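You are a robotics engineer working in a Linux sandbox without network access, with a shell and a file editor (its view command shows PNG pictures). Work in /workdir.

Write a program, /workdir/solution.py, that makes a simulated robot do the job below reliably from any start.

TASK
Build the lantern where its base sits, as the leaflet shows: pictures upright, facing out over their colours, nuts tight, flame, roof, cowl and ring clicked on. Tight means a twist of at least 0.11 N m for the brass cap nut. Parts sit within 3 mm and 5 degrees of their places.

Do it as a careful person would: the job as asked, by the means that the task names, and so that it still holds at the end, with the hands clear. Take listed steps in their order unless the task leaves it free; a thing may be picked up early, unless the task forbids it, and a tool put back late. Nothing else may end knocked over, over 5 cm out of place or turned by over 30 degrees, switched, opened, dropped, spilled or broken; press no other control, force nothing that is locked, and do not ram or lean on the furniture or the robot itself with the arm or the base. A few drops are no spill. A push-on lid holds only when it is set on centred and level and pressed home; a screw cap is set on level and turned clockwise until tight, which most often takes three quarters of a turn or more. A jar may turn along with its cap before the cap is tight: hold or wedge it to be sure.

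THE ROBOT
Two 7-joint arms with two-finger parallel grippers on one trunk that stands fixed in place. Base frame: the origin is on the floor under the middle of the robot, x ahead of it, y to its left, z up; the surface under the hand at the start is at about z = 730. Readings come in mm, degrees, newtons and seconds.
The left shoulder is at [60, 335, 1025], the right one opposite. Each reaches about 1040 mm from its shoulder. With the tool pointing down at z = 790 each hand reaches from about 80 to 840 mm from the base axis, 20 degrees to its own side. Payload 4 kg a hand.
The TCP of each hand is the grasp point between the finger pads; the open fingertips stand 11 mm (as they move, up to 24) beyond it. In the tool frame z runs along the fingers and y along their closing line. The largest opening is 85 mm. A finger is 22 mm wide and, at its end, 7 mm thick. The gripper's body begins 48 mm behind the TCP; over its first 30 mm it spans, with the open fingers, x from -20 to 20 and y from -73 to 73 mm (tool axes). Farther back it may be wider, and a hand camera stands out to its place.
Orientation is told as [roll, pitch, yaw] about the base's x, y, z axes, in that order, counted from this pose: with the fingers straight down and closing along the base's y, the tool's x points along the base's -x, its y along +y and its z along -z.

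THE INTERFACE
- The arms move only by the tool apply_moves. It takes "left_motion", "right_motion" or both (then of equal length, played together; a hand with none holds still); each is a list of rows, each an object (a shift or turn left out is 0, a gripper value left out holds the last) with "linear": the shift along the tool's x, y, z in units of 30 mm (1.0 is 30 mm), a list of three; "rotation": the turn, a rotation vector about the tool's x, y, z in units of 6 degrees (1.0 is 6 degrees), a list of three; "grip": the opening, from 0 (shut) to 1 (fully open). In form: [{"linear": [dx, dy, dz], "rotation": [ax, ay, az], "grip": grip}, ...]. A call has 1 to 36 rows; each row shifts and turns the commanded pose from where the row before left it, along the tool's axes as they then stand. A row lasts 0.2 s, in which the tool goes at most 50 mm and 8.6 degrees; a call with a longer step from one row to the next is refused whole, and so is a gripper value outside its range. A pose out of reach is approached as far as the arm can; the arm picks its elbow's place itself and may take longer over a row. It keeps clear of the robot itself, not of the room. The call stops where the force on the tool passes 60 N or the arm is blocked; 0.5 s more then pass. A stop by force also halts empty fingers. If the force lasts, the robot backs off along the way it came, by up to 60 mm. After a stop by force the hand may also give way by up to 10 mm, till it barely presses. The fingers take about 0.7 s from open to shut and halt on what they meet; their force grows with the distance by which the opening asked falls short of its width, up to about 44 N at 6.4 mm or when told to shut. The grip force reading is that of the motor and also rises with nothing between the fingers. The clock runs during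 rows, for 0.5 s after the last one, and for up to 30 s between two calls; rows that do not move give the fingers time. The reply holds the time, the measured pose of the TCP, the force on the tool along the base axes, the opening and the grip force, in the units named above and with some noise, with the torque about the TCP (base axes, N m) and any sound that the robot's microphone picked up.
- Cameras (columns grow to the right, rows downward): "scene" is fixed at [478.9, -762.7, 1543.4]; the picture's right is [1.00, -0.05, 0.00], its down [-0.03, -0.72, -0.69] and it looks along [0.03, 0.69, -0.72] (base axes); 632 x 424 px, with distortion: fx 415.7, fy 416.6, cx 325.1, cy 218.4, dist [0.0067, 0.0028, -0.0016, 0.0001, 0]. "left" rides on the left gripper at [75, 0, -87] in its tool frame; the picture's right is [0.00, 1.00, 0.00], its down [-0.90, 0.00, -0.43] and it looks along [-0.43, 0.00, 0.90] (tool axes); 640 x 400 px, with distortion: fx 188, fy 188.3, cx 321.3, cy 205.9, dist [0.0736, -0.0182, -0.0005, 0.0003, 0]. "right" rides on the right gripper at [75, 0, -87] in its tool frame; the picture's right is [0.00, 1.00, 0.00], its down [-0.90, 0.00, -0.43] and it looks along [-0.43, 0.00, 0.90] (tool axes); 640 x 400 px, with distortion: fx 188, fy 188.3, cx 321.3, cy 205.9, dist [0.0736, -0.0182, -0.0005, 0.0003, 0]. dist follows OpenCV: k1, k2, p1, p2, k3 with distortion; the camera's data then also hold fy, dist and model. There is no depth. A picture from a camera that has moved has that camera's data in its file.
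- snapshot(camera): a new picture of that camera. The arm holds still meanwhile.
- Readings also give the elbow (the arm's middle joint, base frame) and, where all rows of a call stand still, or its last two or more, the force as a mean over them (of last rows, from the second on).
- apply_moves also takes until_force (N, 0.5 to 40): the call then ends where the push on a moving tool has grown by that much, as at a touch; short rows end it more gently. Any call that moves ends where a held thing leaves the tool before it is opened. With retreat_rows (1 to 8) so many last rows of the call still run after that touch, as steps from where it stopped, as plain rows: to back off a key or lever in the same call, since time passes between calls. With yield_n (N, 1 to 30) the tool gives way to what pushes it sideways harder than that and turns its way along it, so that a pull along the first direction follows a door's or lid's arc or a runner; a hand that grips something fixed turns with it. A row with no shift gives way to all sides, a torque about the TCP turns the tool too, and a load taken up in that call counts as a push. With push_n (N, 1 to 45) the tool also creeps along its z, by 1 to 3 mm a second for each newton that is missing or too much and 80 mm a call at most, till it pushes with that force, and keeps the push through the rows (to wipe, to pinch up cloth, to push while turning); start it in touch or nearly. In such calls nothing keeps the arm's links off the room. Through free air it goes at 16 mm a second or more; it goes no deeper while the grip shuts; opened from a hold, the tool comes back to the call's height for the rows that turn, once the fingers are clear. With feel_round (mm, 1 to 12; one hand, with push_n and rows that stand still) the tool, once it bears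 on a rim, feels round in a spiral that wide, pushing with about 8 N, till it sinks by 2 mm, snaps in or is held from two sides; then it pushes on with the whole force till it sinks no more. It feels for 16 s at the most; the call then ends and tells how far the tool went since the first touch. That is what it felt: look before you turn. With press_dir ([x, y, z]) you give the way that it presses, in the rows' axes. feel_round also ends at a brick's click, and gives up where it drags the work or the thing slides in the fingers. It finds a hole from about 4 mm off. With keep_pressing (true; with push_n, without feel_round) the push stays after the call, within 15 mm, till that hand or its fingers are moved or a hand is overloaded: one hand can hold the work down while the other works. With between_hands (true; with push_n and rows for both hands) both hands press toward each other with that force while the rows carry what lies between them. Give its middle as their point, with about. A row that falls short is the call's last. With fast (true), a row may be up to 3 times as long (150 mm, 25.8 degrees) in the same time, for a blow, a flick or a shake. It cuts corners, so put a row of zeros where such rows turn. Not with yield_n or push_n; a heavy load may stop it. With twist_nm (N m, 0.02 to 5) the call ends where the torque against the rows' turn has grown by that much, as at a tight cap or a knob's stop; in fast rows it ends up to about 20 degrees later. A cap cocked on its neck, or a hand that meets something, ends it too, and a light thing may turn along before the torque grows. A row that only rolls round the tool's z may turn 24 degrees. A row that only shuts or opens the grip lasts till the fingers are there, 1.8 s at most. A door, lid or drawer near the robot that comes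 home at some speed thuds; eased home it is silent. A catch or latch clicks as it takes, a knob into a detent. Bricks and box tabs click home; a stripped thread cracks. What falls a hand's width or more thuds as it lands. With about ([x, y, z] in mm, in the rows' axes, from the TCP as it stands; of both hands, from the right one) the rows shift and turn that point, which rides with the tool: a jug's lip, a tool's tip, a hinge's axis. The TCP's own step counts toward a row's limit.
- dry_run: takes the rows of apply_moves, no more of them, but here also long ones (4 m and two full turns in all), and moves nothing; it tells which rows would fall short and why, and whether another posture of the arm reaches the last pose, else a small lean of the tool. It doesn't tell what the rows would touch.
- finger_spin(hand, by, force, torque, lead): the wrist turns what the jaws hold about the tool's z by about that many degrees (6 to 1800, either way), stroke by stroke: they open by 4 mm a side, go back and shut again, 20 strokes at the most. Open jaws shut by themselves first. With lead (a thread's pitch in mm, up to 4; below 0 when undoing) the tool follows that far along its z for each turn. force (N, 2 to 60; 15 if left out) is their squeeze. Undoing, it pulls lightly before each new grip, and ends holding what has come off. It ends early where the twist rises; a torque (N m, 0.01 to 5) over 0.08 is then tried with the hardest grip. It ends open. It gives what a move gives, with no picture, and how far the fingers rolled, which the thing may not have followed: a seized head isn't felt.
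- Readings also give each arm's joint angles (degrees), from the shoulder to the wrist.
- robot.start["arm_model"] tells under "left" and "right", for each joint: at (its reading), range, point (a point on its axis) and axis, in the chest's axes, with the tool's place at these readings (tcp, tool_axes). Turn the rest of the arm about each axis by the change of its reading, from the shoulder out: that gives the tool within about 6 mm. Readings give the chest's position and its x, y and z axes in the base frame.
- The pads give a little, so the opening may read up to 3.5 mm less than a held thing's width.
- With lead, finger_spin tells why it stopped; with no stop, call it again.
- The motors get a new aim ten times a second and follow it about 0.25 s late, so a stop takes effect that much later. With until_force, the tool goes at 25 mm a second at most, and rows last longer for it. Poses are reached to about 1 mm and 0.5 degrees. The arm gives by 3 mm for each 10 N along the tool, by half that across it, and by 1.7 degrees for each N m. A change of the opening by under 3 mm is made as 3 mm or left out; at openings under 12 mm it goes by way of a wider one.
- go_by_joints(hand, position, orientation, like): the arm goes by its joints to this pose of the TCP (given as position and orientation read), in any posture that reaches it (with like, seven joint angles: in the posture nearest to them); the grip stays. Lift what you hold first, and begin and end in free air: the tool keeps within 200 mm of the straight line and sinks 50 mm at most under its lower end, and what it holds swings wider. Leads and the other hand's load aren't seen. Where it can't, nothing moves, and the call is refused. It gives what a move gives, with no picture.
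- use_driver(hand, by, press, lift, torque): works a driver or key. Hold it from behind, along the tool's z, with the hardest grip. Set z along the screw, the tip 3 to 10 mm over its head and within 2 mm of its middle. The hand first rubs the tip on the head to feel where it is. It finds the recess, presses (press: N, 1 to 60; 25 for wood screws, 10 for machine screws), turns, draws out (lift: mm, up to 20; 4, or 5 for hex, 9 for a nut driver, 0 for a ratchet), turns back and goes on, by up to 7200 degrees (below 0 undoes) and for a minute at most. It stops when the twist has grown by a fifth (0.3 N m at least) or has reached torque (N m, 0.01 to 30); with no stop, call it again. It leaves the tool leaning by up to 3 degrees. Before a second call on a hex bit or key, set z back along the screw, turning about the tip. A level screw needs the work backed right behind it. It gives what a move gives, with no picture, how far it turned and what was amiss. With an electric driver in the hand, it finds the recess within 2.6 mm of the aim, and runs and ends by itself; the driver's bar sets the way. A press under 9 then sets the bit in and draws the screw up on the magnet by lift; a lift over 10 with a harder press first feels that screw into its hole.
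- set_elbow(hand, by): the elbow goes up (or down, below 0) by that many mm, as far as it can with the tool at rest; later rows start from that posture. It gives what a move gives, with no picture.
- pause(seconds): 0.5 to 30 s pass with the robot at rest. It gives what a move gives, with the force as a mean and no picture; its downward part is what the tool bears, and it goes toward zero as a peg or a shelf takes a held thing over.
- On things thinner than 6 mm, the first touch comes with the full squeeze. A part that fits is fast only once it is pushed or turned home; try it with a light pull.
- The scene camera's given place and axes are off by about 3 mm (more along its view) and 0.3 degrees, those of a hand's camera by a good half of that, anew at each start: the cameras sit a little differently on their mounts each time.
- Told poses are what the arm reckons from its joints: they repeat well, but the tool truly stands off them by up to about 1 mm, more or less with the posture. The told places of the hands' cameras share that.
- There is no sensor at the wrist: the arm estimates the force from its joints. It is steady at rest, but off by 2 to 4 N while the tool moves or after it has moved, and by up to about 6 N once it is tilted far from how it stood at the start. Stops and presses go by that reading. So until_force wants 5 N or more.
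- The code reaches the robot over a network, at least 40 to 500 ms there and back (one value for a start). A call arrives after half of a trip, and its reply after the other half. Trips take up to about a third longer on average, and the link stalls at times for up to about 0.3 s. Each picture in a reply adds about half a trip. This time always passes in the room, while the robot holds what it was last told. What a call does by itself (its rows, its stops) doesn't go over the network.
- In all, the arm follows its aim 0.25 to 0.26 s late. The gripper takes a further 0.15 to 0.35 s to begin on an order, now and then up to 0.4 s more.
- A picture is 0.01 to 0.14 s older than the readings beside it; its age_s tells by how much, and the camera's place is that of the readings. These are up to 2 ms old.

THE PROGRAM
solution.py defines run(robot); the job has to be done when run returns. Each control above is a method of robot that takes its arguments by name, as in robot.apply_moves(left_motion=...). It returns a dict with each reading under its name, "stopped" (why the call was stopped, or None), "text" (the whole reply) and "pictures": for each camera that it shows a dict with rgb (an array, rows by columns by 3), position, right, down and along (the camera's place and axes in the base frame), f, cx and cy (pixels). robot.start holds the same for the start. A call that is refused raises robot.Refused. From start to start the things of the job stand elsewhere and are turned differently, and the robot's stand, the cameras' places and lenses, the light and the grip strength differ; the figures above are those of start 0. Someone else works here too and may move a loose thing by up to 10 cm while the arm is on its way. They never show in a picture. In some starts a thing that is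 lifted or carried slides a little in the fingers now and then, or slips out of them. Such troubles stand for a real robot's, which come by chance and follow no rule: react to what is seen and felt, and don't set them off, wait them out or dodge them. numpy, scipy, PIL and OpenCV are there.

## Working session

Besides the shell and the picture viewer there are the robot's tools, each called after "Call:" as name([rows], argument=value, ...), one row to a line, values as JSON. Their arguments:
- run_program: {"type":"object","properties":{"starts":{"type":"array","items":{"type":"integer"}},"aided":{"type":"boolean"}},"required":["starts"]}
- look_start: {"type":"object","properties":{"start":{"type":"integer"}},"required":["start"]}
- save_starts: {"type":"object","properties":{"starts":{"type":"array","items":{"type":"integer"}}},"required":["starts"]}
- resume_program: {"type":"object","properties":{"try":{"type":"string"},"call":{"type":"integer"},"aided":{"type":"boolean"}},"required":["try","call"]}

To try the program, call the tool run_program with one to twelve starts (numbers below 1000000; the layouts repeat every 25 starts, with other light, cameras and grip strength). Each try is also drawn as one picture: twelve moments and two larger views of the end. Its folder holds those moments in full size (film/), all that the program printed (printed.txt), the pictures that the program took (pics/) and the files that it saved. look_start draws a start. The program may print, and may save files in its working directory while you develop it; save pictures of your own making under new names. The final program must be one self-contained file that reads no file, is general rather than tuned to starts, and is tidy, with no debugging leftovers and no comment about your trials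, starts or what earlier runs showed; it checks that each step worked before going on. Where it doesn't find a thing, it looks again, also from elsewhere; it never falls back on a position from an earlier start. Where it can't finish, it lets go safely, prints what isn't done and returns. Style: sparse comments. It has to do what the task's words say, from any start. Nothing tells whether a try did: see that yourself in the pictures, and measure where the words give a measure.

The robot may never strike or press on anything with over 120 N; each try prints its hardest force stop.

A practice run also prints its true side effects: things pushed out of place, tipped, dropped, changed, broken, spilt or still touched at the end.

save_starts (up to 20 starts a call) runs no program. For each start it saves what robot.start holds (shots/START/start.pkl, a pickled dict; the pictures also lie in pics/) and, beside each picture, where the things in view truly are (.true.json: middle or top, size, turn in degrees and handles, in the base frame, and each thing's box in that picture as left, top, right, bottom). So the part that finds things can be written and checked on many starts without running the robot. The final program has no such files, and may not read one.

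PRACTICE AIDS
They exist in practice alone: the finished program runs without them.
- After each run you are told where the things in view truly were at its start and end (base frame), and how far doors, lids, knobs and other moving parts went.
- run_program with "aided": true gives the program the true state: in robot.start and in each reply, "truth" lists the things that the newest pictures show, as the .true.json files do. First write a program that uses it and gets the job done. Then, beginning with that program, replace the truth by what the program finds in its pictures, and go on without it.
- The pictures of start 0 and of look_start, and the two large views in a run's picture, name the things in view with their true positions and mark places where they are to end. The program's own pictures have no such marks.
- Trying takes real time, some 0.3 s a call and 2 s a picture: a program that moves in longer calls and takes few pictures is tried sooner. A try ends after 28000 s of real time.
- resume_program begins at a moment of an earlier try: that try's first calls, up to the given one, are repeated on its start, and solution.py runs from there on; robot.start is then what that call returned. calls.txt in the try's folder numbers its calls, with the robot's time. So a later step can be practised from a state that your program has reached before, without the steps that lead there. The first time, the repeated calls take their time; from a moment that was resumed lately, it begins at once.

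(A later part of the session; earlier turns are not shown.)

```bash
cd /workdir && cat src/e_*.py src/f_*.py
```

```text
# ---------------------------------------------------------------- finding things

PAPER_TINT = (0, 0.07, 0)
FACE = carry(turn(90 * X), plane((-42, 4), (42, 112), 4, -1.8).reshape(-1, 3))


def ramp(values, low, high):
    return np.clip((values - low) / (high - low), 0, 1)


def likeness(colour, tint):
    """How much each pixel looks like a colour, from its tint against the board's grey."""
    red, yellow, light = np.moveaxis(tint, -1, 0)
    return {'brass': lambda: ramp(yellow, 0.3, 0.6) * ramp(yellow - 1.3 * red, 0, 0.15),
            'copper': lambda: ramp(red, 0.3, 0.45) * ramp(yellow, 0.1, 0.3) * ramp(1.5 * red - yellow, 0, 0.15),
            'cream': lambda: (2 * ramp(yellow + 0.3 * red + 0.15 * np.clip(light, -0.5, 0.2), 0, 0.2)
                              * ramp(-yellow, -0.55, -0.35)),
            'wood': lambda: ramp(yellow, 0.15, 0.3) * ramp(red, 0.1, 0.2),
            'teal': lambda: ramp(-red, 0.15, 0.4) * ramp(-np.abs(yellow), -0.35, -0.2),
            'blue': lambda: ramp(-yellow, 0.1, 0.35) * ramp(-red, -0.3, -0.1),
            'magenta': lambda: ramp(red, 0.2, 0.5) * ramp(-yellow, 0, 0.25),
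            'green': lambda: ramp(-red, 0.05, 0.25) * ramp(yellow, 0.15, 0.35),
            'orange': lambda: ramp(red, 0.15, 0.35) * ramp(yellow, 0.45, 0.7)}[colour]().astype(np.float32)


def correlate(image, template):
    return cv2.matchTemplate(image, template, cv2.TM_CCORR)


def peak(scores):
    return np.unravel_index(np.argmax(scores), scores.shape)


def find_base(views, height):
    """Rough pose of the base from the four coloured marks round its teal top, or None."""
    step, best = 3.0, (0.4, None)
    grid = plane((300, -650), (1000, 650), step, height)
    around = plane((-84, -84), (84, 84), step, 0)
    for view in views:
        tint, seen = sample(view.tint, view.project(grid)), view.shows(grid)
        if seen.sum() < 2000:
            continue
        tint -= np.median(tint[seen], 0)
        layers = [likeness(colour, tint) * seen for colour in MARKS + ('teal',)]
        for yaw in range(0, 360, 3):
            areas = [(np.abs(local(turn(yaw * Z) @ quarter, around) - 66 * X) < (5, 30, 1)).all(2) for quarter in QUARTERS]
            areas.append(norm(around, axis=2) < 56)
            scores = sum(correlate(layer, np.float32(area / area.sum())) for layer, area in zip(layers, areas)) / 5
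            scores *= 1 if view.arm else 0.7
            if scores.max() > best[0]:
                best = scores.max(), shift(grid[peak(scores)] + (84, 84, 0)) @ turn(yaw * Z)
    return best[1]


class Patch:
    """A view laid flat on a level grid, without the pixels that known things explain."""

    def __init__(self, view, grid, known):
        self.view, self.grid, self.step = view, grid, grid[0, 1, 0] - grid[0, 0, 0]
        pixels = view.project(grid)
        self.tint = sample(view.tint, pixels) - np.float32(view.arm.grey)
        self.valid = np.float32(sample(view.free * (1 - view.silhouette(known, 1)), pixels) > 0.99)
        self.grain = grain(self.tint) * self.valid[..., None]

    def flatten(self, points):
        eye, origin = self.view.eye, self.grid[0, 0]
        flat = eye + (points - eye) * (origin[2] - eye[2]) / np.minimum(points[:, 2:] - eye[2], -1)
        return (flat - origin)[:, :2] / self.step

    def contrast(self, colour, inside, band):
        """For each shift: the colour inside an outline less that round it, and the share of it in sight."""
        layer = likeness(colour, self.tint) * self.valid
        shares = [correlate(self.valid, area / (area.sum() + 1)) for area in (inside, band)]
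        means = [correlate(layer, area / (area.sum() + 1)) / (share + 0.02) for area, share in zip((inside, band), shares)]
        share = np.maximum(shares[0] * shares[1], 0)
        return np.tanh(means[0] - means[1]) * share, share

    def match(self, kind, pose, play):
        """How well the part at this pose explains the patch, for each shift by up to `play` cells."""
        size = np.subtract(self.valid.shape, 2 * play)
        whole, inside = (fill([self.flatten(carry(pose, hull)) - play for hull in shape.hulls], size)
                         for shape in (kind, kind.coloured))
        contrast, share = self.contrast(kind.colour, inside, cv2.dilate(whole, None, iterations=3) - whole)
        points, tangents = visible_edges(self.view, kind, pose)
        cells = self.flatten(carry(pose, points))
        columns, rows = np.clip(np.round(cells - play), 0, size[::-1] - 1).astype(int).T
        template = np.zeros((*size, 2), np.float32)
        template[rows, columns] = doubled(unit(self.flatten(carry(pose, points + tangents)) - cells))
        edges = correlate(self.grain, template) / (norm(template, axis=2).sum() + 15)
        return contrast + 2 * edges * np.sqrt(share), share


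def disc(radius, size):
    return np.float32(norm(plane((-size, -size), (size, size), 1, 0), axis=2) <= radius)


def pooled(results):
    scores, shares = np.sum(results, 0)
    return scores / (shares + 0.25)


class Scene:
    """What is known to stand where."""

    def __init__(self, site):
        self.site = site
        self.jig = [Thing(shape, site) for shape in JIG]
        self.parts = leaflet(site)
        self.depth = BOARD_HIGH[0] + 30

    def known(self, without=None, near=None, within=0):
        things = self.jig + [part for part in self.parts if part is not without and part.pose is not None]
        return [t for t in things if near is None or norm(t.centre - near) < within + t.shape.radius]

    def floor(self, points, grow=0):
        (x, y, _), height = np.moveaxis(local(self.site, points), -1, 0), TABLE
        for top in FLOORS:
            over = (abs(x - top.centre[0]) < top.half[0] + grow) & (abs(y - top.centre[1]) < top.half[1] + grow)
            height = np.where(over, top.centre[2] + top.half[2], height)
        return self.site[2, 3] + height

    def laid(self, kind, attitude, spot, floor=None):
        """Pose of a part with its middle over the spot, lowered till it touches."""
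        pose = shift(spot) @ attitude @ shift(-kind.coloured.centre)
        points = carry(pose, kind.points)
        return shift(np.max((self.floor(points) if floor is None else floor) - points[:, 2]) * Z) @ pose

    def sightings(self, kind, views, count):
        """Spots where the views agree on a blob of the part's colour and size."""
        step, found = 3.0, []
        low, high = self.site[:2, 3] + (-290, -620), self.site[:2, 3] + (260, 500)
        radius = kind.foot / step
        size = int(radius) + 7
        hole = disc(0.6 * radius, size) * (kind is FRAME)
        inside, band = disc(0.8 * radius, size) - hole, disc(size, size) - disc(1.2 * radius + 1, size) + hole
        for height in TABLE, BOARD:
            grid = plane(low, high, step, self.site[2, 3] + height + min(kind.foot, 12))
            scores = pooled([Patch(view, grid, self.known()).contrast(kind.colour, inside, band) for view in views])
            tops = (scores == cv2.dilate(scores, np.ones((7, 7)))) & (scores > 0.12)
            found += zip(scores[tops], grid[size:-size, size:-size][tops])
        spots = []
        for _, spot in sorted(found, key=lambda sighting: -sighting[0]):
            if all(norm((spot - other)[:2]) > 15 for other in spots):
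                spots.append(spot)
        return spots[:count]

    def recognise(self, part, views, spot, thorough=False):
        """Best score and pose for the part lying about at the spot; if thorough, it may lean on something."""
        kind, step = part.shape, 0.8 if part.shape is NUT else 1.3
        floors = set(self.floor(join(circle(share * kind.radius + 3, spot) for share in (0.5, 1))[0]))
        play = int(max(20, kind.radius - kind.foot) / step)
        stances = list(itertools.product(kind.tilts, floors)) + [(tilt, None) for tilt in range(22, 170, 22) if thorough]
        if norm((spot - part.seat[:3, 3])[:2]) < 10:
            stances += [(0, pose[2, 3]) for pose in (part.seat, part.pose) if pose is not None]
        half = step * (play + int(1.7 * kind.radius / step) + 6)
        known = self.known(part, spot, 250)
        patches = [Patch(view, plane(spot[:2] - half, spot[:2] + half, step, spot[2]), known) for view in views]
        guesses = []
        for tilt, floor in stances:
            tried = []
            for yaw in range(0, 360 if tilt % 180 else 360 // kind.folds, 24 if not floor else 15 if kind.radius < 30 else 8):
                pose = self.laid(kind, turn(yaw * Z) @ turn(tilt * X), spot, floor)
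                scores = pooled([patch.match(kind, pose, play) for patch in patches])
                row, column = np.subtract(peak(scores), play)
                tried.append((scores.max(), bool(floor), shift(step * column, step * row, 0) @ pose))
            guesses += [b for a, b, c in zip(tried[-1:] + tried, tried, tried[1:] + tried) if b[0] >= max(a[0], c[0])]
        results = []
        for _, resting, pose in sorted(guesses, key=lambda guess: -guess[0] - 0.15 * guess[1])[:10 if thorough else 4]:
            for steady in {resting, len(floors) == 1 and not thorough}:
                spread = (3, 3, 0.4, 0.7, 0.7, 10) if steady else (3, 3, 3, 10, 10, 10)
                refined = pose
                for reach in (3, 1.5) if steady else (4, 3, 1.5):
                    refined, support = fit(kind, refined, views, spread, reach, others=known)
                score = pooled([patch.match(kind, refined, 1) for patch in patches]).max()
                overturned = refined[2, 2] < -0.7 and kind in (CUP, BODY)
                corners = carry(refined, kind.corners)
                buried = np.max(self.floor(corners, -2) - corners[:, 2]) > 4 and apart(refined, part.seat)[0] > 8
                results.append((score / 4 + support / 2 + 0.03 * steady - 0.15 * (overturned or buried), refined))
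        return max(results, key=lambda result: result[0])

    def trace(self, part, views, within):
        """Best score and pose for a box-shaped part that leans or lies anyhow near its last known pose."""
        kind, known, found = part.shape, self.known(part, part.centre, 350), [(part.pose, np.inf)]
        edges = Box(-kind.half, kind.half, shift(kind.centre), 2 * np.sqrt(kind.half)).contour(None)
        padded = Shape(Box(-kind.half - 5, kind.half + 5, shift(kind.centre)))
        twins = [Thing(padded, thing.pose) for thing in known if thing.shape is kind]
        for edge in straight_edges(views, part.centre, within + 50, self.site[2, 3] + np.arange(TABLE - 2, 150, 1.5)):
            poses = poses_along(kind, *edge)
            corners = carry_all(poses, kind.corners)
            lowest, middles = np.min(corners[..., 2] - self.floor(corners, -2), 1), corners.mean(1)
            possible = (lowest > -4) & (lowest < 40) & (norm((middles - part.centre)[:, :2], axis=1) < within)
            for twin in twins:
                possible &= padded.distance(local(twin.pose, middles)) > 2
            scores = sum(view.agreement(*edges, poses[possible]) for view in views)
            found += heapq.nlargest(8, zip(poses[possible], scores), key=lambda entry: entry[1])
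        poses = shortlist(kind, *map(np.array, zip(*found)), 30, 6)
        for _ in range(3):
            best, support = best_fit(kind, [(pose, (3, 3, 3, 5, 5, 5), 0) for pose in poses], views, known + twins)
            best = self.orient(part, best, views) if part.mark else best
            poses = [best @ shift(z * Z) @ turn(roll * Z) for z in (-10, -5, 0, 5, 10) for roll in (-25, 0, 25)]
        return support, best

    def orient(self, panel, pose, views):
        """Of the poses that give a panel this outline, the one that its picture and its last known pose bear out."""
        known = self.known(panel, carry(pose, PANEL.centre), 200)

        def worth(option):
            points, total = carry(option, FACE), -apart(option, panel.pose)[1]
            for view in views:
                facing, shown = unit(local(option, view.eye) - PANEL.centre)[1], unscreened(view, points, known)
                ink = likeness(panel.mark, sample(view.tint, view.project(points)) - view.arm.grey - PAPER_TINT)
                total += 30 * facing * np.sum(ink[shown] - 0.05)
                if panel.mark == 'green' and facing > 0.3:  # only the leaf is broader at its foot
                    total += 20 * np.sum((ink * np.sign(PANEL.centre - FACE)[:, 2])[shown & shown[::-1]])
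            return total
        return max(combined([pose], QUARTERS[::2], PANEL_SIDES[::2]), key=worth)

    def examine(self, part, views):
        """Best score and pose for a part near its last known pose, with as much effort as that takes."""
        score, pose = (0, None) if part.shape is PANEL else self.recognise(part, views, part.spot)
        if score > 0.62:
            return score, pose
        if part.shape in BOXES:
            return max((score - 0.12, pose), self.trace(part, views, 60), key=lambda result: result[0])
        return self.recognise(part, views, carry(pose, part.shape.coloured.centre) if score > 0.35 else part.spot, True)

    def clearest(self, views, spot, count):
        probes, known = circle(14, spot, 9)[0], self.known(None, spot, 250)

        def worth(view):
            unhidden = view.shows(probes) & (sample(view.silhouette(known, 0), view.project(probes)) < 0.5)
            return np.mean(unhidden) ** 2 / norm(view.eye - spot)
        return sorted(views, key=worth)[-count:]

    def discover(self, parts, views):
        """Gives the parts, all of one kind and unplaced, the likeliest poses that the views offer."""
        kind, results = parts[0].shape, []

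        def free(spot, poses):
            return all(norm((carry(pose, kind.centre) - spot)[:2]) > kind.radius + 3 for pose in poses)

        for spot in self.sightings(kind, views, len(parts) + 7):
            certain = [pose for score, pose in results if score > 0.6]
            if len(certain) < len(parts) and free(spot, certain):
                results.append(self.recognise(parts[0], self.clearest(views, spot, 3), spot))
        chosen = []
        for score, pose in sorted(results, key=lambda result: -result[0]):
            if score > 0.42 and free(carry(pose, kind.centre), chosen):
                chosen.append(pose)
        for part, pose in zip(parts, chosen):
            part.pose = pose
            self.depth = max(self.depth, local(self.site, part.centre)[0] + kind.radius + 20)

    def sort_panels(self, views):
        """Tells by their colours which panel stands in which rack and which way it faces, and whether that is plain."""
        panels = [part for part in self.parts if part.mark]
        screens = [Thing(PANEL, rack) for rack in RACKS]
        face, evidence = FACE[FACE[:, 2] > 22], {}
        for (index, rack), flip in itertools.product(enumerate(RACKS), QUARTERS[::2]):
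            points, tints = carry(self.site @ rack @ flip, face), [np.zeros((200, 3))]
            for view in views:
                eye, flat = local(self.site, view.eye), local(self.site, points)
                if unit(local(rack @ flip, eye) - PANEL.centre)[1] > 0.2:
                    shown = view.shows(points) & ~np.any([screen.hides(eye, flat, -0.1) for screen in screens], 0)
                    tints.append(sample(view.tint, view.project(points))[shown] - view.arm.grey - PAPER_TINT)
            for panel in panels:
                amount = likeness(panel.mark, np.vstack(tints)).mean()
                if amount >= evidence.get((panel, index), (0,))[0]:
                    evidence[panel, index] = amount, self.site @ rack @ flip
        order = max(itertools.permutations(range(4)), key=lambda order: sum(evidence[k][0] for k in zip(panels, order)))
        for panel, index in zip(panels, order):
            amount, panel.pose = evidence[panel, index]
            panel.certain = amount > 0.012
        return all(panel.certain for panel in panels)

    def anchor(self, view, mates, screens):
        """Takes the arm's small error out of a view, by the base, its rods and the mates."""
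        screens = [thing for thing in screens if thing.shape is not BASE]
        edges = []
        for (points, tangents), response in (BASE_BORDERS, ridges), (BASE_EDGES, steps):
            shown = unscreened(view, carry(self.site, points), screens)
            edges.append((self.site, points[shown], tangents[shown], response))
        for thing in mates + [thing for thing in self.jig if thing.shape in RODS]:
            others = [screen for screen in screens if screen is not thing]
            edges.append((thing.pose, *visible_edges(view, thing.shape, thing.pose, others), steps))
        tracks = [(view, carry(pose, points), tangents @ pose[:3, :3].T, response, view.scale(carry(pose, points.mean(0))),
                   lambda values, points: view.project(points - values))
                  for pose, points, tangents, response in edges if len(points) > 5]
        view.offset = solve_edges(tracks, [0.6] * 3, [2.5, 2, 1.5, 1, 1], 60)[0]


# ---------------------------------------------------------------- an arm

UPPER_ARM, FOREARM, WRIST = 420.8, 314.4, 309.5


class Mishap(Exception):
    """A step went wrong in a way that another try may mend."""


class Slipped(Mishap):
    """The held part has left the fingers."""


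class NoWay(Mishap):
    """Things stand in every path to a pose."""


class Lost(Exception):
    """The job cannot be finished."""


def tool_pose(position, yaw, lean=0):
    """Fingers down with the camera looking along `yaw`; a positive lean brings the camera on top."""
    return shift(position) @ turn(yaw * Z) @ turn(lean * Y) @ DOWN


def raised(pose, height):
    return shift(height * Z) @ pose


def withdrawn(tool, distance):
    """The tool pose moved up as steeply as the plane of its pads allows."""
    return shift(distance * unit(Z - tool[2, 1] * tool[:3, 1])) @ tool


def straight(a, b, step):
    """Poses from a, left out, to b."""
    count = max(1, int(np.ceil(np.divide(apart(a, b), (step, 8.4)).max())))
    move, spin = b[:3, 3] - a[:3, 3], rotation_vector(inverse(a) @ b)
    return [shift(move * k / count) @ a @ turn(spin * k / count) for k in range(1, count + 1)]


def rows_through(poses):
    return [{'linear': list(local(a, b[:3, 3]) / 30), 'rotation': list(rotation_vector(inverse(a) @ b) / 6)}
            for a, b in zip(poses, poses[1:])]


class Arm:
    def __init__(self, robot, side):
        self.robot, self.side, self.reply = robot, side, robot.start
        in_chest = self.reply['arm_model'][side]['point'][1]
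        self.shoulder = np.dot(in_chest, self.reply['chest axes']) + self.reply['chest position']
        self.sign = np.sign(in_chest[1])
        self.bias, self.mount, self.grey = np.zeros(3), np.eye(4), np.zeros(3)
        self.aim = self.pose
        self.part = self.hold = self.width = None
        self.sounds = ''

    @property
    def pose(self):
        pose = shift(self.reply[self.side + '_position'] + self.bias)
        pose[:3, :3] = Rotation.from_euler('xyz', self.reply[self.side + '_orientation'], degrees=True).as_matrix()
        return pose @ DOWN

    @property
    def gap(self):
        return float(np.clip(self.reply[self.side + '_finger_gap'], 0, FULL_GAP))

    @property
    def force(self):
        return np.array(self.reply[self.side + '_contact_force'])

    @property
    def hand(self):
        return Thing(hand_shape(round(self.gap)), self.pose)

    @property
    def rest(self):
        return tool_pose(self.shoulder + (390, 190 * self.sign, -25), 180)

    @property
    def tangled(self):
        """Whether the shoulder or the wrist has flipped out of the posture that all plans count on."""
        joints = self.reply[self.side + '_joint angles']
        return joints[1] < 0 or abs(joints[2]) > 110 or abs(joints[4]) > 100

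    def wrist(self, pose):
        return pose[..., :3, 3] - WRIST * pose[..., :3, 2]

    def elbow(self, pose):
        way = self.wrist(pose) - self.shoulder
        stretch = norm(way, axis=-1, keepdims=True)
        along, share = way / stretch, np.minimum((UPPER_ARM ** 2 - FOREARM ** 2 + stretch ** 2) / (2 * stretch), UPPER_ARM)
        return self.shoulder + share * along + np.sqrt(UPPER_ARM ** 2 - share ** 2) * unit(Z - along * along[..., 2:])

    def bones(self, pose):
        joints = [self.shoulder, self.elbow(pose), self.wrist(pose), carry(pose, -160 * Z)]
        return join(outline(joints, 40))[0]

    def posture(self, pose):
        """Stretch of the arm, bend of the wrist and roll of the hand, with the elbow up."""
        wrist = self.wrist(pose)
        forearm = unit(wrist - self.elbow(pose))
        x, y, z = np.einsum('...i,...ij->j...', forearm, pose[..., :3, :3])
        downward = np.sign(forearm[..., 2] * z - pose[..., 2, 2])
        return norm(wrist - self.shoulder, axis=-1), np.degrees(np.arccos(z)), bearing(downward * np.array([x, y]))

    def strain(self, pose):
        """Small in mid-range, 1 at the limit of the arm's joints."""
        stretch, bend, roll = self.posture(pose)
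        return np.abs([(stretch - 515) / 216, (bend - 66) / 45, roll / 156]).max(0) ** 8

    def eased(self, pose):
        """The pose, leaning towards the shoulder as far as it must to be in reach."""
        for _ in range(25):
            stretch, bend, _ = self.posture(pose)
            if stretch < 731 and bend < 112:
                break
            pose = pose @ turn(2 * unit(swing(Z, local(pose, 2 * pose[:3, 3] - self.shoulder))))
        return pose

    def aloft(self, pose):
        """The pose, moved to a height where the arm may change its posture."""
        return self.eased(raised(pose, max(self.shoulder[2] + 45 - pose[2, 3], 0)))

    def sweep(self, a, b):
        """Poses from a, left out, to b, rolling the way that the wrist can."""
        ends = []
        for pose in a, b:
            lean = swing(-Z, pose[:3, 2])
            yaw = bearing(-(turn(-lean) @ pose)[:3, 0])
            expected = self.posture(pose)[2] + bearing(self.wrist(pose) - self.shoulder) + 180
            ends.append(np.r_[pose[:3, 3], lean, expected + (yaw - expected + 180) % 360 - 180])
        change = ends[1] - ends[0]
        count = int(max(norm(change[:3]) / 34, (norm(change[3:6]) + abs(change[6])) / 8.3)) + 1
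        return [self.eased(shift(v[:3]) @ turn(v[3:6]) @ turn(v[6] * Z) @ DOWN)
                for v in np.linspace(*ends, count + 1)[1:]]

    def call(self, control, **arguments):
        try:
            self.reply = getattr(self.robot, control)(**arguments)
        except self.robot.Refused as refusal:
            raise Mishap(f'the robot refused a move: {refusal}')
        stopped = self.reply['stopped'] or ''
        self.sounds += ''.join(row for row in self.reply['text'].splitlines() if row.startswith('heard'))
        if stopped or control != 'apply_moves':
            self.aim = self.pose
        if self.part:
            self.part.pose = self.pose @ self.hold
            if 'left the tool' in stopped or self.gap < 0.5 * self.width:
                part, self.part, self.aim = self.part, None, self.pose
                raise Slipped(f'the {part.name} slipped out')
        return stopped

    def send(self, rows, **options):
        return self.call('apply_moves', **{self.side + '_motion': rows}, **options)

    def manages(self, poses):
        rows = rows_through([self.aim] + poses[:-1:1 + len(poses) // 35] + poses[-1:])
        return 'fall short' not in self.robot.dry_run(**{self.side + '_motion': rows})['text']

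    def follow(self, poses, gap=None, step=36.0, slack=18, **options):
        """Moves through the poses, setting the gap after the first; tells whether one of the options stopped it."""
        legs = [straight(a, b, step) for a, b in zip([self.aim] + poses, poses)]
        path = sum(legs, [])
        rows = rows_through([self.aim] + path)
        if gap is not None:
            rows[len(legs[0])]['grip'] = min(gap / FULL_GAP, 1.0)
        for first in range(0, len(rows), 36):
            stopped, end = self.send(rows[first:first + 36], **options), path[first:first + 36][-1]
            if stopped and options:
                return True
            if stopped or np.greater(apart(self.pose, end), (slack, 8)).any():
                self.aim = self.pose
                raise Mishap(f'the {self.side} arm was held up')
            self.aim = end
        return False

    def feel(self, pose, step, force=7):
        """Goes straight to the pose unless something bears against the hand; tells whether it got there."""
        for _ in range(20):
            before = self.pose
            if not self.follow([pose], step=step, until_force=force):
                return True
            if apart(before, self.pose)[0] < 1.2:
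                break
            step = min(step, 1.5) if apart(self.pose, pose)[0] < 30 else step
        return False

    def approach(self, pose, point=20 * Z):
        """Feels down to the pose; its last short steps average out the scatter of a point that rides with the hand."""
        self.aim = self.pose
        if not self.feel(withdrawn(pose, 4.5), 5):
            return False
        for count, height in enumerate((4.5, 3, 1.5), 1):
            miss = carry(withdrawn(pose, height), point) - carry(self.pose, point)
            if miss[2] < -2.5:
                return False
            self.follow([shift(miss / count) @ withdrawn(self.aim, -1.5)] * 2)
        self.aim = pose
        return True

    def feel_round(self):
        self.send([{}] * 2, push_n=8, press_dir=list(-self.pose[2, :3]), feel_round=3)
        self.aim = self.pose

    def bear_down(self):
        """Presses harder and harder, giving way sideways, till something snaps."""
        start, idle = self.pose, self.force
        while 'snap' not in self.sounds and self.force[2] < 50 and self.pose[2, 3] > start[2, 3] - 8:
            self.follow([shift(*0.2 * (self.force - idle)[:2], -3) @ self.aim] * 2, step=1.5, slack=70)
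        self.follow([self.pose], step=8)

    def come_to_rest(self):
        for _ in range(5):
            before = self.pose
            self.send([{}])
            if apart(before, self.pose)[0] < 0.4:
                break

    def set_gap(self, gap):
        self.send([{'grip': min(gap / FULL_GAP, 1.0)}])

    def unfold(self, pose):
        """Goes to the pose by its joints, and ends with the elbow up."""
        heading, roll = bearing(self.wrist(pose) - self.shoulder), self.posture(pose)[2]
        self.call('go_by_joints', hand=self.side, position=list(pose[:3, 3] - self.bias),
                  orientation=list(Rotation.from_matrix((pose @ DOWN)[:3, :3]).as_euler('xyz', degrees=True)),
                  like=[-heading * self.sign, 30, 0, 80, 0, 70, -roll * self.sign])

    def look(self):
        return View(self.robot.snapshot(camera=self.side)['pictures'][self.side], self)
```

```bash
cd /workdir && cat src/g_*.py
```

```text
# ---------------------------------------------------------------- planning

ROOMY, GRAZING = 14.0, -0.5
SLIDE = 15.0
BOARD_RIM = join(outline([(x, y, BOARD) for x, y in [BOARD_LOW, (BOARD_LOW[0], BOARD_HIGH[1]), BOARD_HIGH,
                                                     (BOARD_HIGH[0], BOARD_LOW[1]), BOARD_LOW]], 5))[0]
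LEAFLET_ZONE = carry(turn(-68 * Y), plane((0, -400), (320, 400), 16, 0).reshape(-1, 3)) + TABLE * Z


class Space:
    """Tells how much room a shape has among things."""

    def __init__(self, scene, things):
        self.scene, self.things = scene, things
        self.points = np.vstack([carry(thing.pose, thing.shape.points) for thing in things]
                                + [carry(scene.site, BOARD_RIM), carry(scene.site, LEAFLET_ZONE + scene.depth * X)])

    def room(self, shape, pose, over_floor=0):
        points = coordinates(pose, self.points)
        near = points[:, (np.abs(points - shape.centre[:, None]) < shape.half[:, None] + 25).all(0)].T
        corners = carry(pose, shape.corners)
        return min(shape.distance(near).min() if len(near) else 25, 25,
                   np.min(corners[:, 2] - self.scene.floor(corners)) + over_floor)

    def passage(self, gap, poses):
        """Least room for a hand on its way out into the open; its fingertips may come close to the floor."""
        least = np.inf
        for pose in poses:
            room = self.room(hand_shape(round(gap)), pose, 5)
            least = min(least, room)
            if not GRAZING <= room < 25:
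                break
        return least

    def route(self, arm, goal, gap):
        """A path that rises, crosses and sinks to the goal with room to spare; the gap changes while it crosses."""
        def least_room(poses, gaps, enough, sag=0):
            riders = [(hand_shape(g), np.eye(4), 0) for g in set(np.round(gaps))]
            riders += [(arm.part.shape, arm.hold, sag * min(arm.part.shape.half[2] / 30, 1))] if arm.part else []
            least = np.inf
            for a, b in zip(poses, poses[1:]):
                for pose in straight(a, b, 16):
                    least = min([least] + [self.room(shape, raised(pose @ at, -low)) for shape, at, low in riders])
                    if least < enough:
                        return least
            return least

        start, best = arm.aim, (0.5, None)
        heights = np.array([start[2, 3], goal[2, 3]])
        for pull, extra in itertools.product((0, 120), (None, 0, 25, 50, 80, 110, 150, 190, 240)):
            lifts = (0, 0) if extra is None else heights.max() + extra - heights
            first, last = (arm.eased(raised(pose, lift)) for pose, lift in zip((start, goal), lifts))
            across = arm.sweep(first, last)
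            if pull:
                middle = shift(-pull * X) @ across[len(across) // 2]
                across = arm.sweep(first, middle) + arm.sweep(middle, last)
            room = least_room([first] + across, (arm.gap, gap), best[0], SLIDE)
            climbs = [([start, first], [arm.gap]), ([goal, last], [gap])]
            if room > best[0] and all(least_room(*climb, GRAZING) > GRAZING for climb in climbs):
                waiting = [last] * (6 - len(across)) if abs(gap - arm.gap) > 3 else []
                best = room, [first] + across + waiting + [goal, goal]
                if room >= ROOMY:
                    break
        if best[1] is None:
            raise NoWay(f'the {arm.side} hand has no clear way')
        return best[1]

    def viewpoints(self, arm, targets, through, distance, slant, unlike=(), bother=lambda pose: 0):
        """Poses, the best first, from which the camera sees the targets at about this slant and unlike other lines."""
        middle, queue = np.mean(targets, 0), []
        for yaw, lean, inward, far in itertools.product(range(0, 360, 30), (-20, 0, 20, 40, 60, 75), (2, 22),
                                                        (1, 1.3, 1.7, 2.3)):
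            pose = tool_pose(0 * Z, yaw, lean)
            sight = carry(pose @ turn(-inward * Y), Z)
            pose = shift(middle - far * distance * sight - carry(pose, CAMERA_AT)) @ pose
            if arm.strain(pose) < 1:
                cost = arm.strain(pose) + 3 * far + abs(angle(sight, -Z) - slant) / 20 + apart(arm.aim, pose)[1] / 120
                cost += bother(pose) + sum(3 * (sight @ unit(other)) ** 4 for other in unlike)
                heapq.heappush(queue, (cost, len(queue), False, pose))
        screens = [thing for thing in self.things if thing not in through]
        while queue and queue[0][0] < np.inf:
            cost, index, checked, pose = heapq.heappop(queue)
            if checked:
                yield pose
            elif self.room(hand_shape(FULL_GAP), pose) > ROOMY + 4:
                hidden = np.any([screen.hides(carry(pose, CAMERA_AT), targets, 0) for screen in screens], 0)
                heapq.heappush(queue, (cost + 8 * hidden.mean(), index, True, pose))


@functools.lru_cache(None)
def attitude_on(pinch, stance, pitch):
    return pinch.stances[stance] @ tool_pose(np.mean(pinch.span) * Z, 0, pitch)


@functools.lru_cache(None)
def grips(kind, pinch, stance, pitch):
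    """Tool poses on the part that leave the fingers free to shut, the longest line of contact first."""
    attitude = attitude_on(pinch, stance, pitch)
    across, depth, _ = plane((-21, -15), (21, 27), 1.4, 0).reshape(-1, 3).T[..., None]
    tip = fingertip(pinch.width)
    x, _, z = np.outer(attitude[2, :3], spaced(*pinch.span, 1) - np.mean(pinch.span))
    margins = np.minimum(11 - np.abs(x - across), 16 - np.abs(depth - z - 16))
    worth = np.sum(0.7 * ramp(margins, 0, 4) + 0.3 * ramp(margins, 4, 9), 1)
    order = np.argsort(-worth)[:np.sum(worth > 3)]
    across, depth, worth = across[order], depth[order], worth[order]
    x, y, z = local(attitude, kind.points).T
    beside = np.abs(np.abs(y) - pinch.width / 2 - 12.2) < 10
    fouled = ((np.abs(x[beside] - across) < 13) & (z[beside] < depth + 2)).any(1)
    fouled |= ((np.abs(x - across) < 20) & (z < depth - tip - 44)).any(1)
    poses = np.tile(attitude, (len(worth), 1, 1))
    poses[:, :3, 3] = carry(attitude, np.c_[across, 0 * across, depth - tip])
    return poses[~fouled], worth[~fouled]


def cramp(room):
    return np.inf if room < GRAZING else (max(6 - room, 0) / 3) ** 2 + 3 * (room < 1)


def backed(pose, distance):
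    return pose @ shift(-distance * Z)


def effort(arm, tools, lift):
    """Cost of working at tool poses and leaving them, endless where the arm cannot."""
    strain = arm.strain(np.array([tools, raised(tools, lift)])).max(0)
    lean, crossing = np.arccos(np.clip(-tools[..., 2, 2], -1, 1)), np.maximum(-arm.sign * arm.wrist(tools)[..., 1], 0)
    return np.where(strain < 1, strain + 0.9 * lean ** 2 + 3 * tools[..., 2, 1] ** 2 + crossing / 150, np.inf)


class Transfer:
    """One way to take a part and bring it to a goal."""

    def __init__(self, arm, kind, grip, width, cost):
        self.arm, self.grip, self.width, self.cost = arm, grip, width, cost
        self.lifted, self.thickness = grip, width
        self.opening = self.goal = None
        if kind is PANEL:  # it swings flat against the pads as it is lifted
            pads = carry(grip, (fingertip(width) - 6) * Z)
            square = turn(swing(grip[:3, 1], np.sign(grip[1, 1]) * Y))
            self.lifted, self.thickness = shift(pads * (1, 0, 1)) @ square @ shift(-pads) @ grip, kind.pinch.width


def possible_grips(scene, arms, part, pinch, step, clear):
    """Grips whose fingertips keep off the floor here and, as `clear` tells, off what lies under the goal."""
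    tip = fingertip(pinch.width)
    tips = np.transpose([(x, side * (pinch.width / 2 + out), tip - back, 1) for x in (-11, 11) for side in (-1, 1)
                         for out, back in [(0, 0), (12, 0), (18, 8)]])
    for stance, pitch in itertools.product(range(len(pinch.stances)), range(-180, 180, step)):
        roughs = backed(part.pose @ pinch.spins @ attitude_on(pinch, stance, pitch), 15)
        handy = (np.abs(roughs[:, 2, 1]) < (1 if part.shape is PANEL else 0.55)) & (roughs[:, 2, 2] < -0.4)
        able = np.transpose([handy & (arm.strain(roughs) < 2) for arm in arms])
        for k in np.flatnonzero(able.any(1)):
            poses, worth = grips(part.shape, pinch, stance, pitch)
            on_part = np.swapaxes(pinch.spins[k] @ poses @ tips, 1, 2)[..., :3]
            corners, approach = carry(part.pose, on_part), roughs[k, :3, 2] @ part.pose[:3, :3]
            room = np.minimum(corners[..., 2] - scene.floor(corners, 2), clear(on_part, approach))
            for index, side in itertools.product(np.flatnonzero(room.min(1) > pinch.clearance)[:1], np.flatnonzero(able[k])):
                grip, lever = pinch.spins[k] @ poses[index], min(norm(pinch.stances[stance][:2, 3]), 20)
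                cost = pinch.cost + 12 / worth[index] + lever / 25 + effort(arms[side], part.pose @ grip, 25)
                cost += sum(np.less(apart(part.pose @ grip, tool), 30).all() for tool in part.tried)
                yield Transfer(arms[side], part.shape, grip, pinch.width, cost)


def plan_transfer(arms, part, goals, space, sunk=0, entry=0, step=9):
    """The easiest transfer of the part to one of the goals, lowered by `entry` to end `sunk` deep; or None."""
    upright = goals[0][2, 2] > 0.9

    def clear_at_goal(points, approach):
        if upright:
            return points[..., 2] - sunk
        up = goals[np.argmin(goals[:, 2, :3] @ approach), 2, :3]
        return points @ up - np.min(part.shape.corners @ up) - sunk

    best, goals = None, np.array(goals)
    lying = part.pose[2, 2] < 0.7 or entry == RACK_HEIGHT
    pinches = part.shape.pinches_lying if lying else [part.shape.pinch]
    transfers = [way for pinch in pinches for way in possible_grips(space.scene, arms, part, pinch, step, clear_at_goal)]
    for transfer in sorted(transfers, key=lambda option: option.cost):
        arm, tool, bound = transfer.arm, part.pose @ transfer.grip, best.cost if best else 12
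        if transfer.cost >= bound:
            break
        ends = goals @ transfer.lifted
        level = np.flatnonzero((ends[:, 2, 2] < -0.4) & (np.abs(ends[:, 2, 1]) < np.abs(ends[:, 2, 1]).min() + 0.05))
        rolls = np.abs(arm.posture(ends[level])[2] - arm.posture(tool)[2])
        options = sorted(zip(effort(arm, ends[level], entry + 15) + rolls / 500, level))
        if not options or transfer.cost + options[0][0] >= bound or space.passage(transfer.width + 8, [tool]) < GRAZING:
            continue
        way = [arm.eased(withdrawn(tool, distance)) for distance in (0, 12, 28, 45)]
        way += [arm.eased(raised(way[-1], height)) for height in range(16, 130, 16)]
        cramped, transfer.opening = min((cramp(space.passage(transfer.width + spare, way)) + cost, transfer.width + spare)
                                        for spare, cost in [(18, 0), (8, 0.5)])
        transfer.cost, taking = bound, transfer.cost + cramped
        for cost, k in options:
            if taking + cost < transfer.cost:
                way = [raised(ends[k], height) for height in np.arange(0, entry + 130, 14)]
                cost += taking + cramp(space.passage(transfer.width + 10, way)) / 4
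                if cost < transfer.cost:
                    transfer.cost, transfer.goal, best = cost, goals[k], transfer
    if step > 3 and not (best and best.cost < 5):
        return plan_transfer(arms, part, goals, space, sunk, entry, 3)
    return best


def free_spots(space, near):
    """The most open places on either half of the board, away from tall things above all."""
    spots = []
    for side in -1, 1:
        grid = carry(space.scene.site, plane((BOARD_LOW[0] + 55, 0), (30, 320), 12, BOARD).reshape(-1, 3) * (1, side, 1))
        offsets = space.points[space.points[:, 2] > grid[0, 2] + 2][::6] - grid[:, None]
        gaps = norm(offsets[..., :2], axis=2)
        worth = (4 * np.minimum(gaps.min(1), 60) + np.minimum((gaps - offsets[..., 2]).min(1), 75)
                 - norm(grid - near, axis=1) / 20)
        for _ in range(2):
            index = np.argmax(worth)
            if gaps[index].min() > 38:
                spots.append((worth[index], grid[index]))
            worth[norm(grid - grid[index], axis=1) < 60] = -np.inf
    return [spot for _, spot in sorted(spots, key=lambda spot: -spot[0])]


def plan_racking(arms, panel, space):
    """A transfer to an empty rack that leaves a toppled panel as near to upright as it can."""
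    racks = [rack for rack in space.scene.site @ RACKS if space.room(PANEL, raised(rack, 25)) > 3]
    racked = abs(panel.pose[2, 1]) < 0.2 and any(norm(local(rack, panel.centre)[:2] / (30, 8)) < 1 for rack in racks)
    options = []
    for quarters, sides in enumerate([PANEL_SIDES[:1], raised(PANEL_SIDES[1::2], -10), PANEL_SIDES[2:3]]):
        if racks and not (racked and 90 * quarters > max(angle(panel.pose[:3, 2], Z) - 45, 0)):
            if transfer := plan_transfer(arms, panel, combined(racks, QUARTERS[::2], sides), space, RACK_HEIGHT, RACK_HEIGHT):
                transfer.cost += 2 * quarters
                options.append(transfer)
    return min(options, key=lambda transfer: transfer.cost, default=None)


def plan_detour(arms, part, space):
    """A transfer to an open place: upright if that is easy, or else lying crosswise, which is easy to stand up."""
    if part.shape is PANEL:
        return plan_racking(arms, part, space)
    kind, spots, best = part.shape, free_spots(space, part.centre), None
    upright = [turn(yaw * Z) for yaw in range(0, 360, 30)]
    crosswise = [turn(yaw * Z) @ turn(tilt * X) @ repeat for yaw in (-25, 0, 25, 155, 180, 205)
                 for tilt in kind.tilts[1:2] for repeat in kind.repeats]
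    elsewhere = [spot for spot in spots if norm(spot - part.centre) > 45][:1 if part.detours else None]
    for attitudes, places, drop, bother in [(upright, spots, 0, 0), (upright, spots, 3.5, 1.2),
                                            (crosswise, elsewhere, 1.5, 4.5 + 2 * part.detours)]:
        if attitudes and places and not (best and best.cost < bother + 1):
            poses = [space.scene.laid(kind, attitude, places[0]) for attitude in attitudes]
            goals = [shift(place - places[0] + drop * Z) @ pose for place in places for pose in poses]
            if transfer := plan_transfer(arms, part, goals, space, -drop):
                transfer.cost += bother
                best = best if best and best.cost < transfer.cost else transfer
    return best
```

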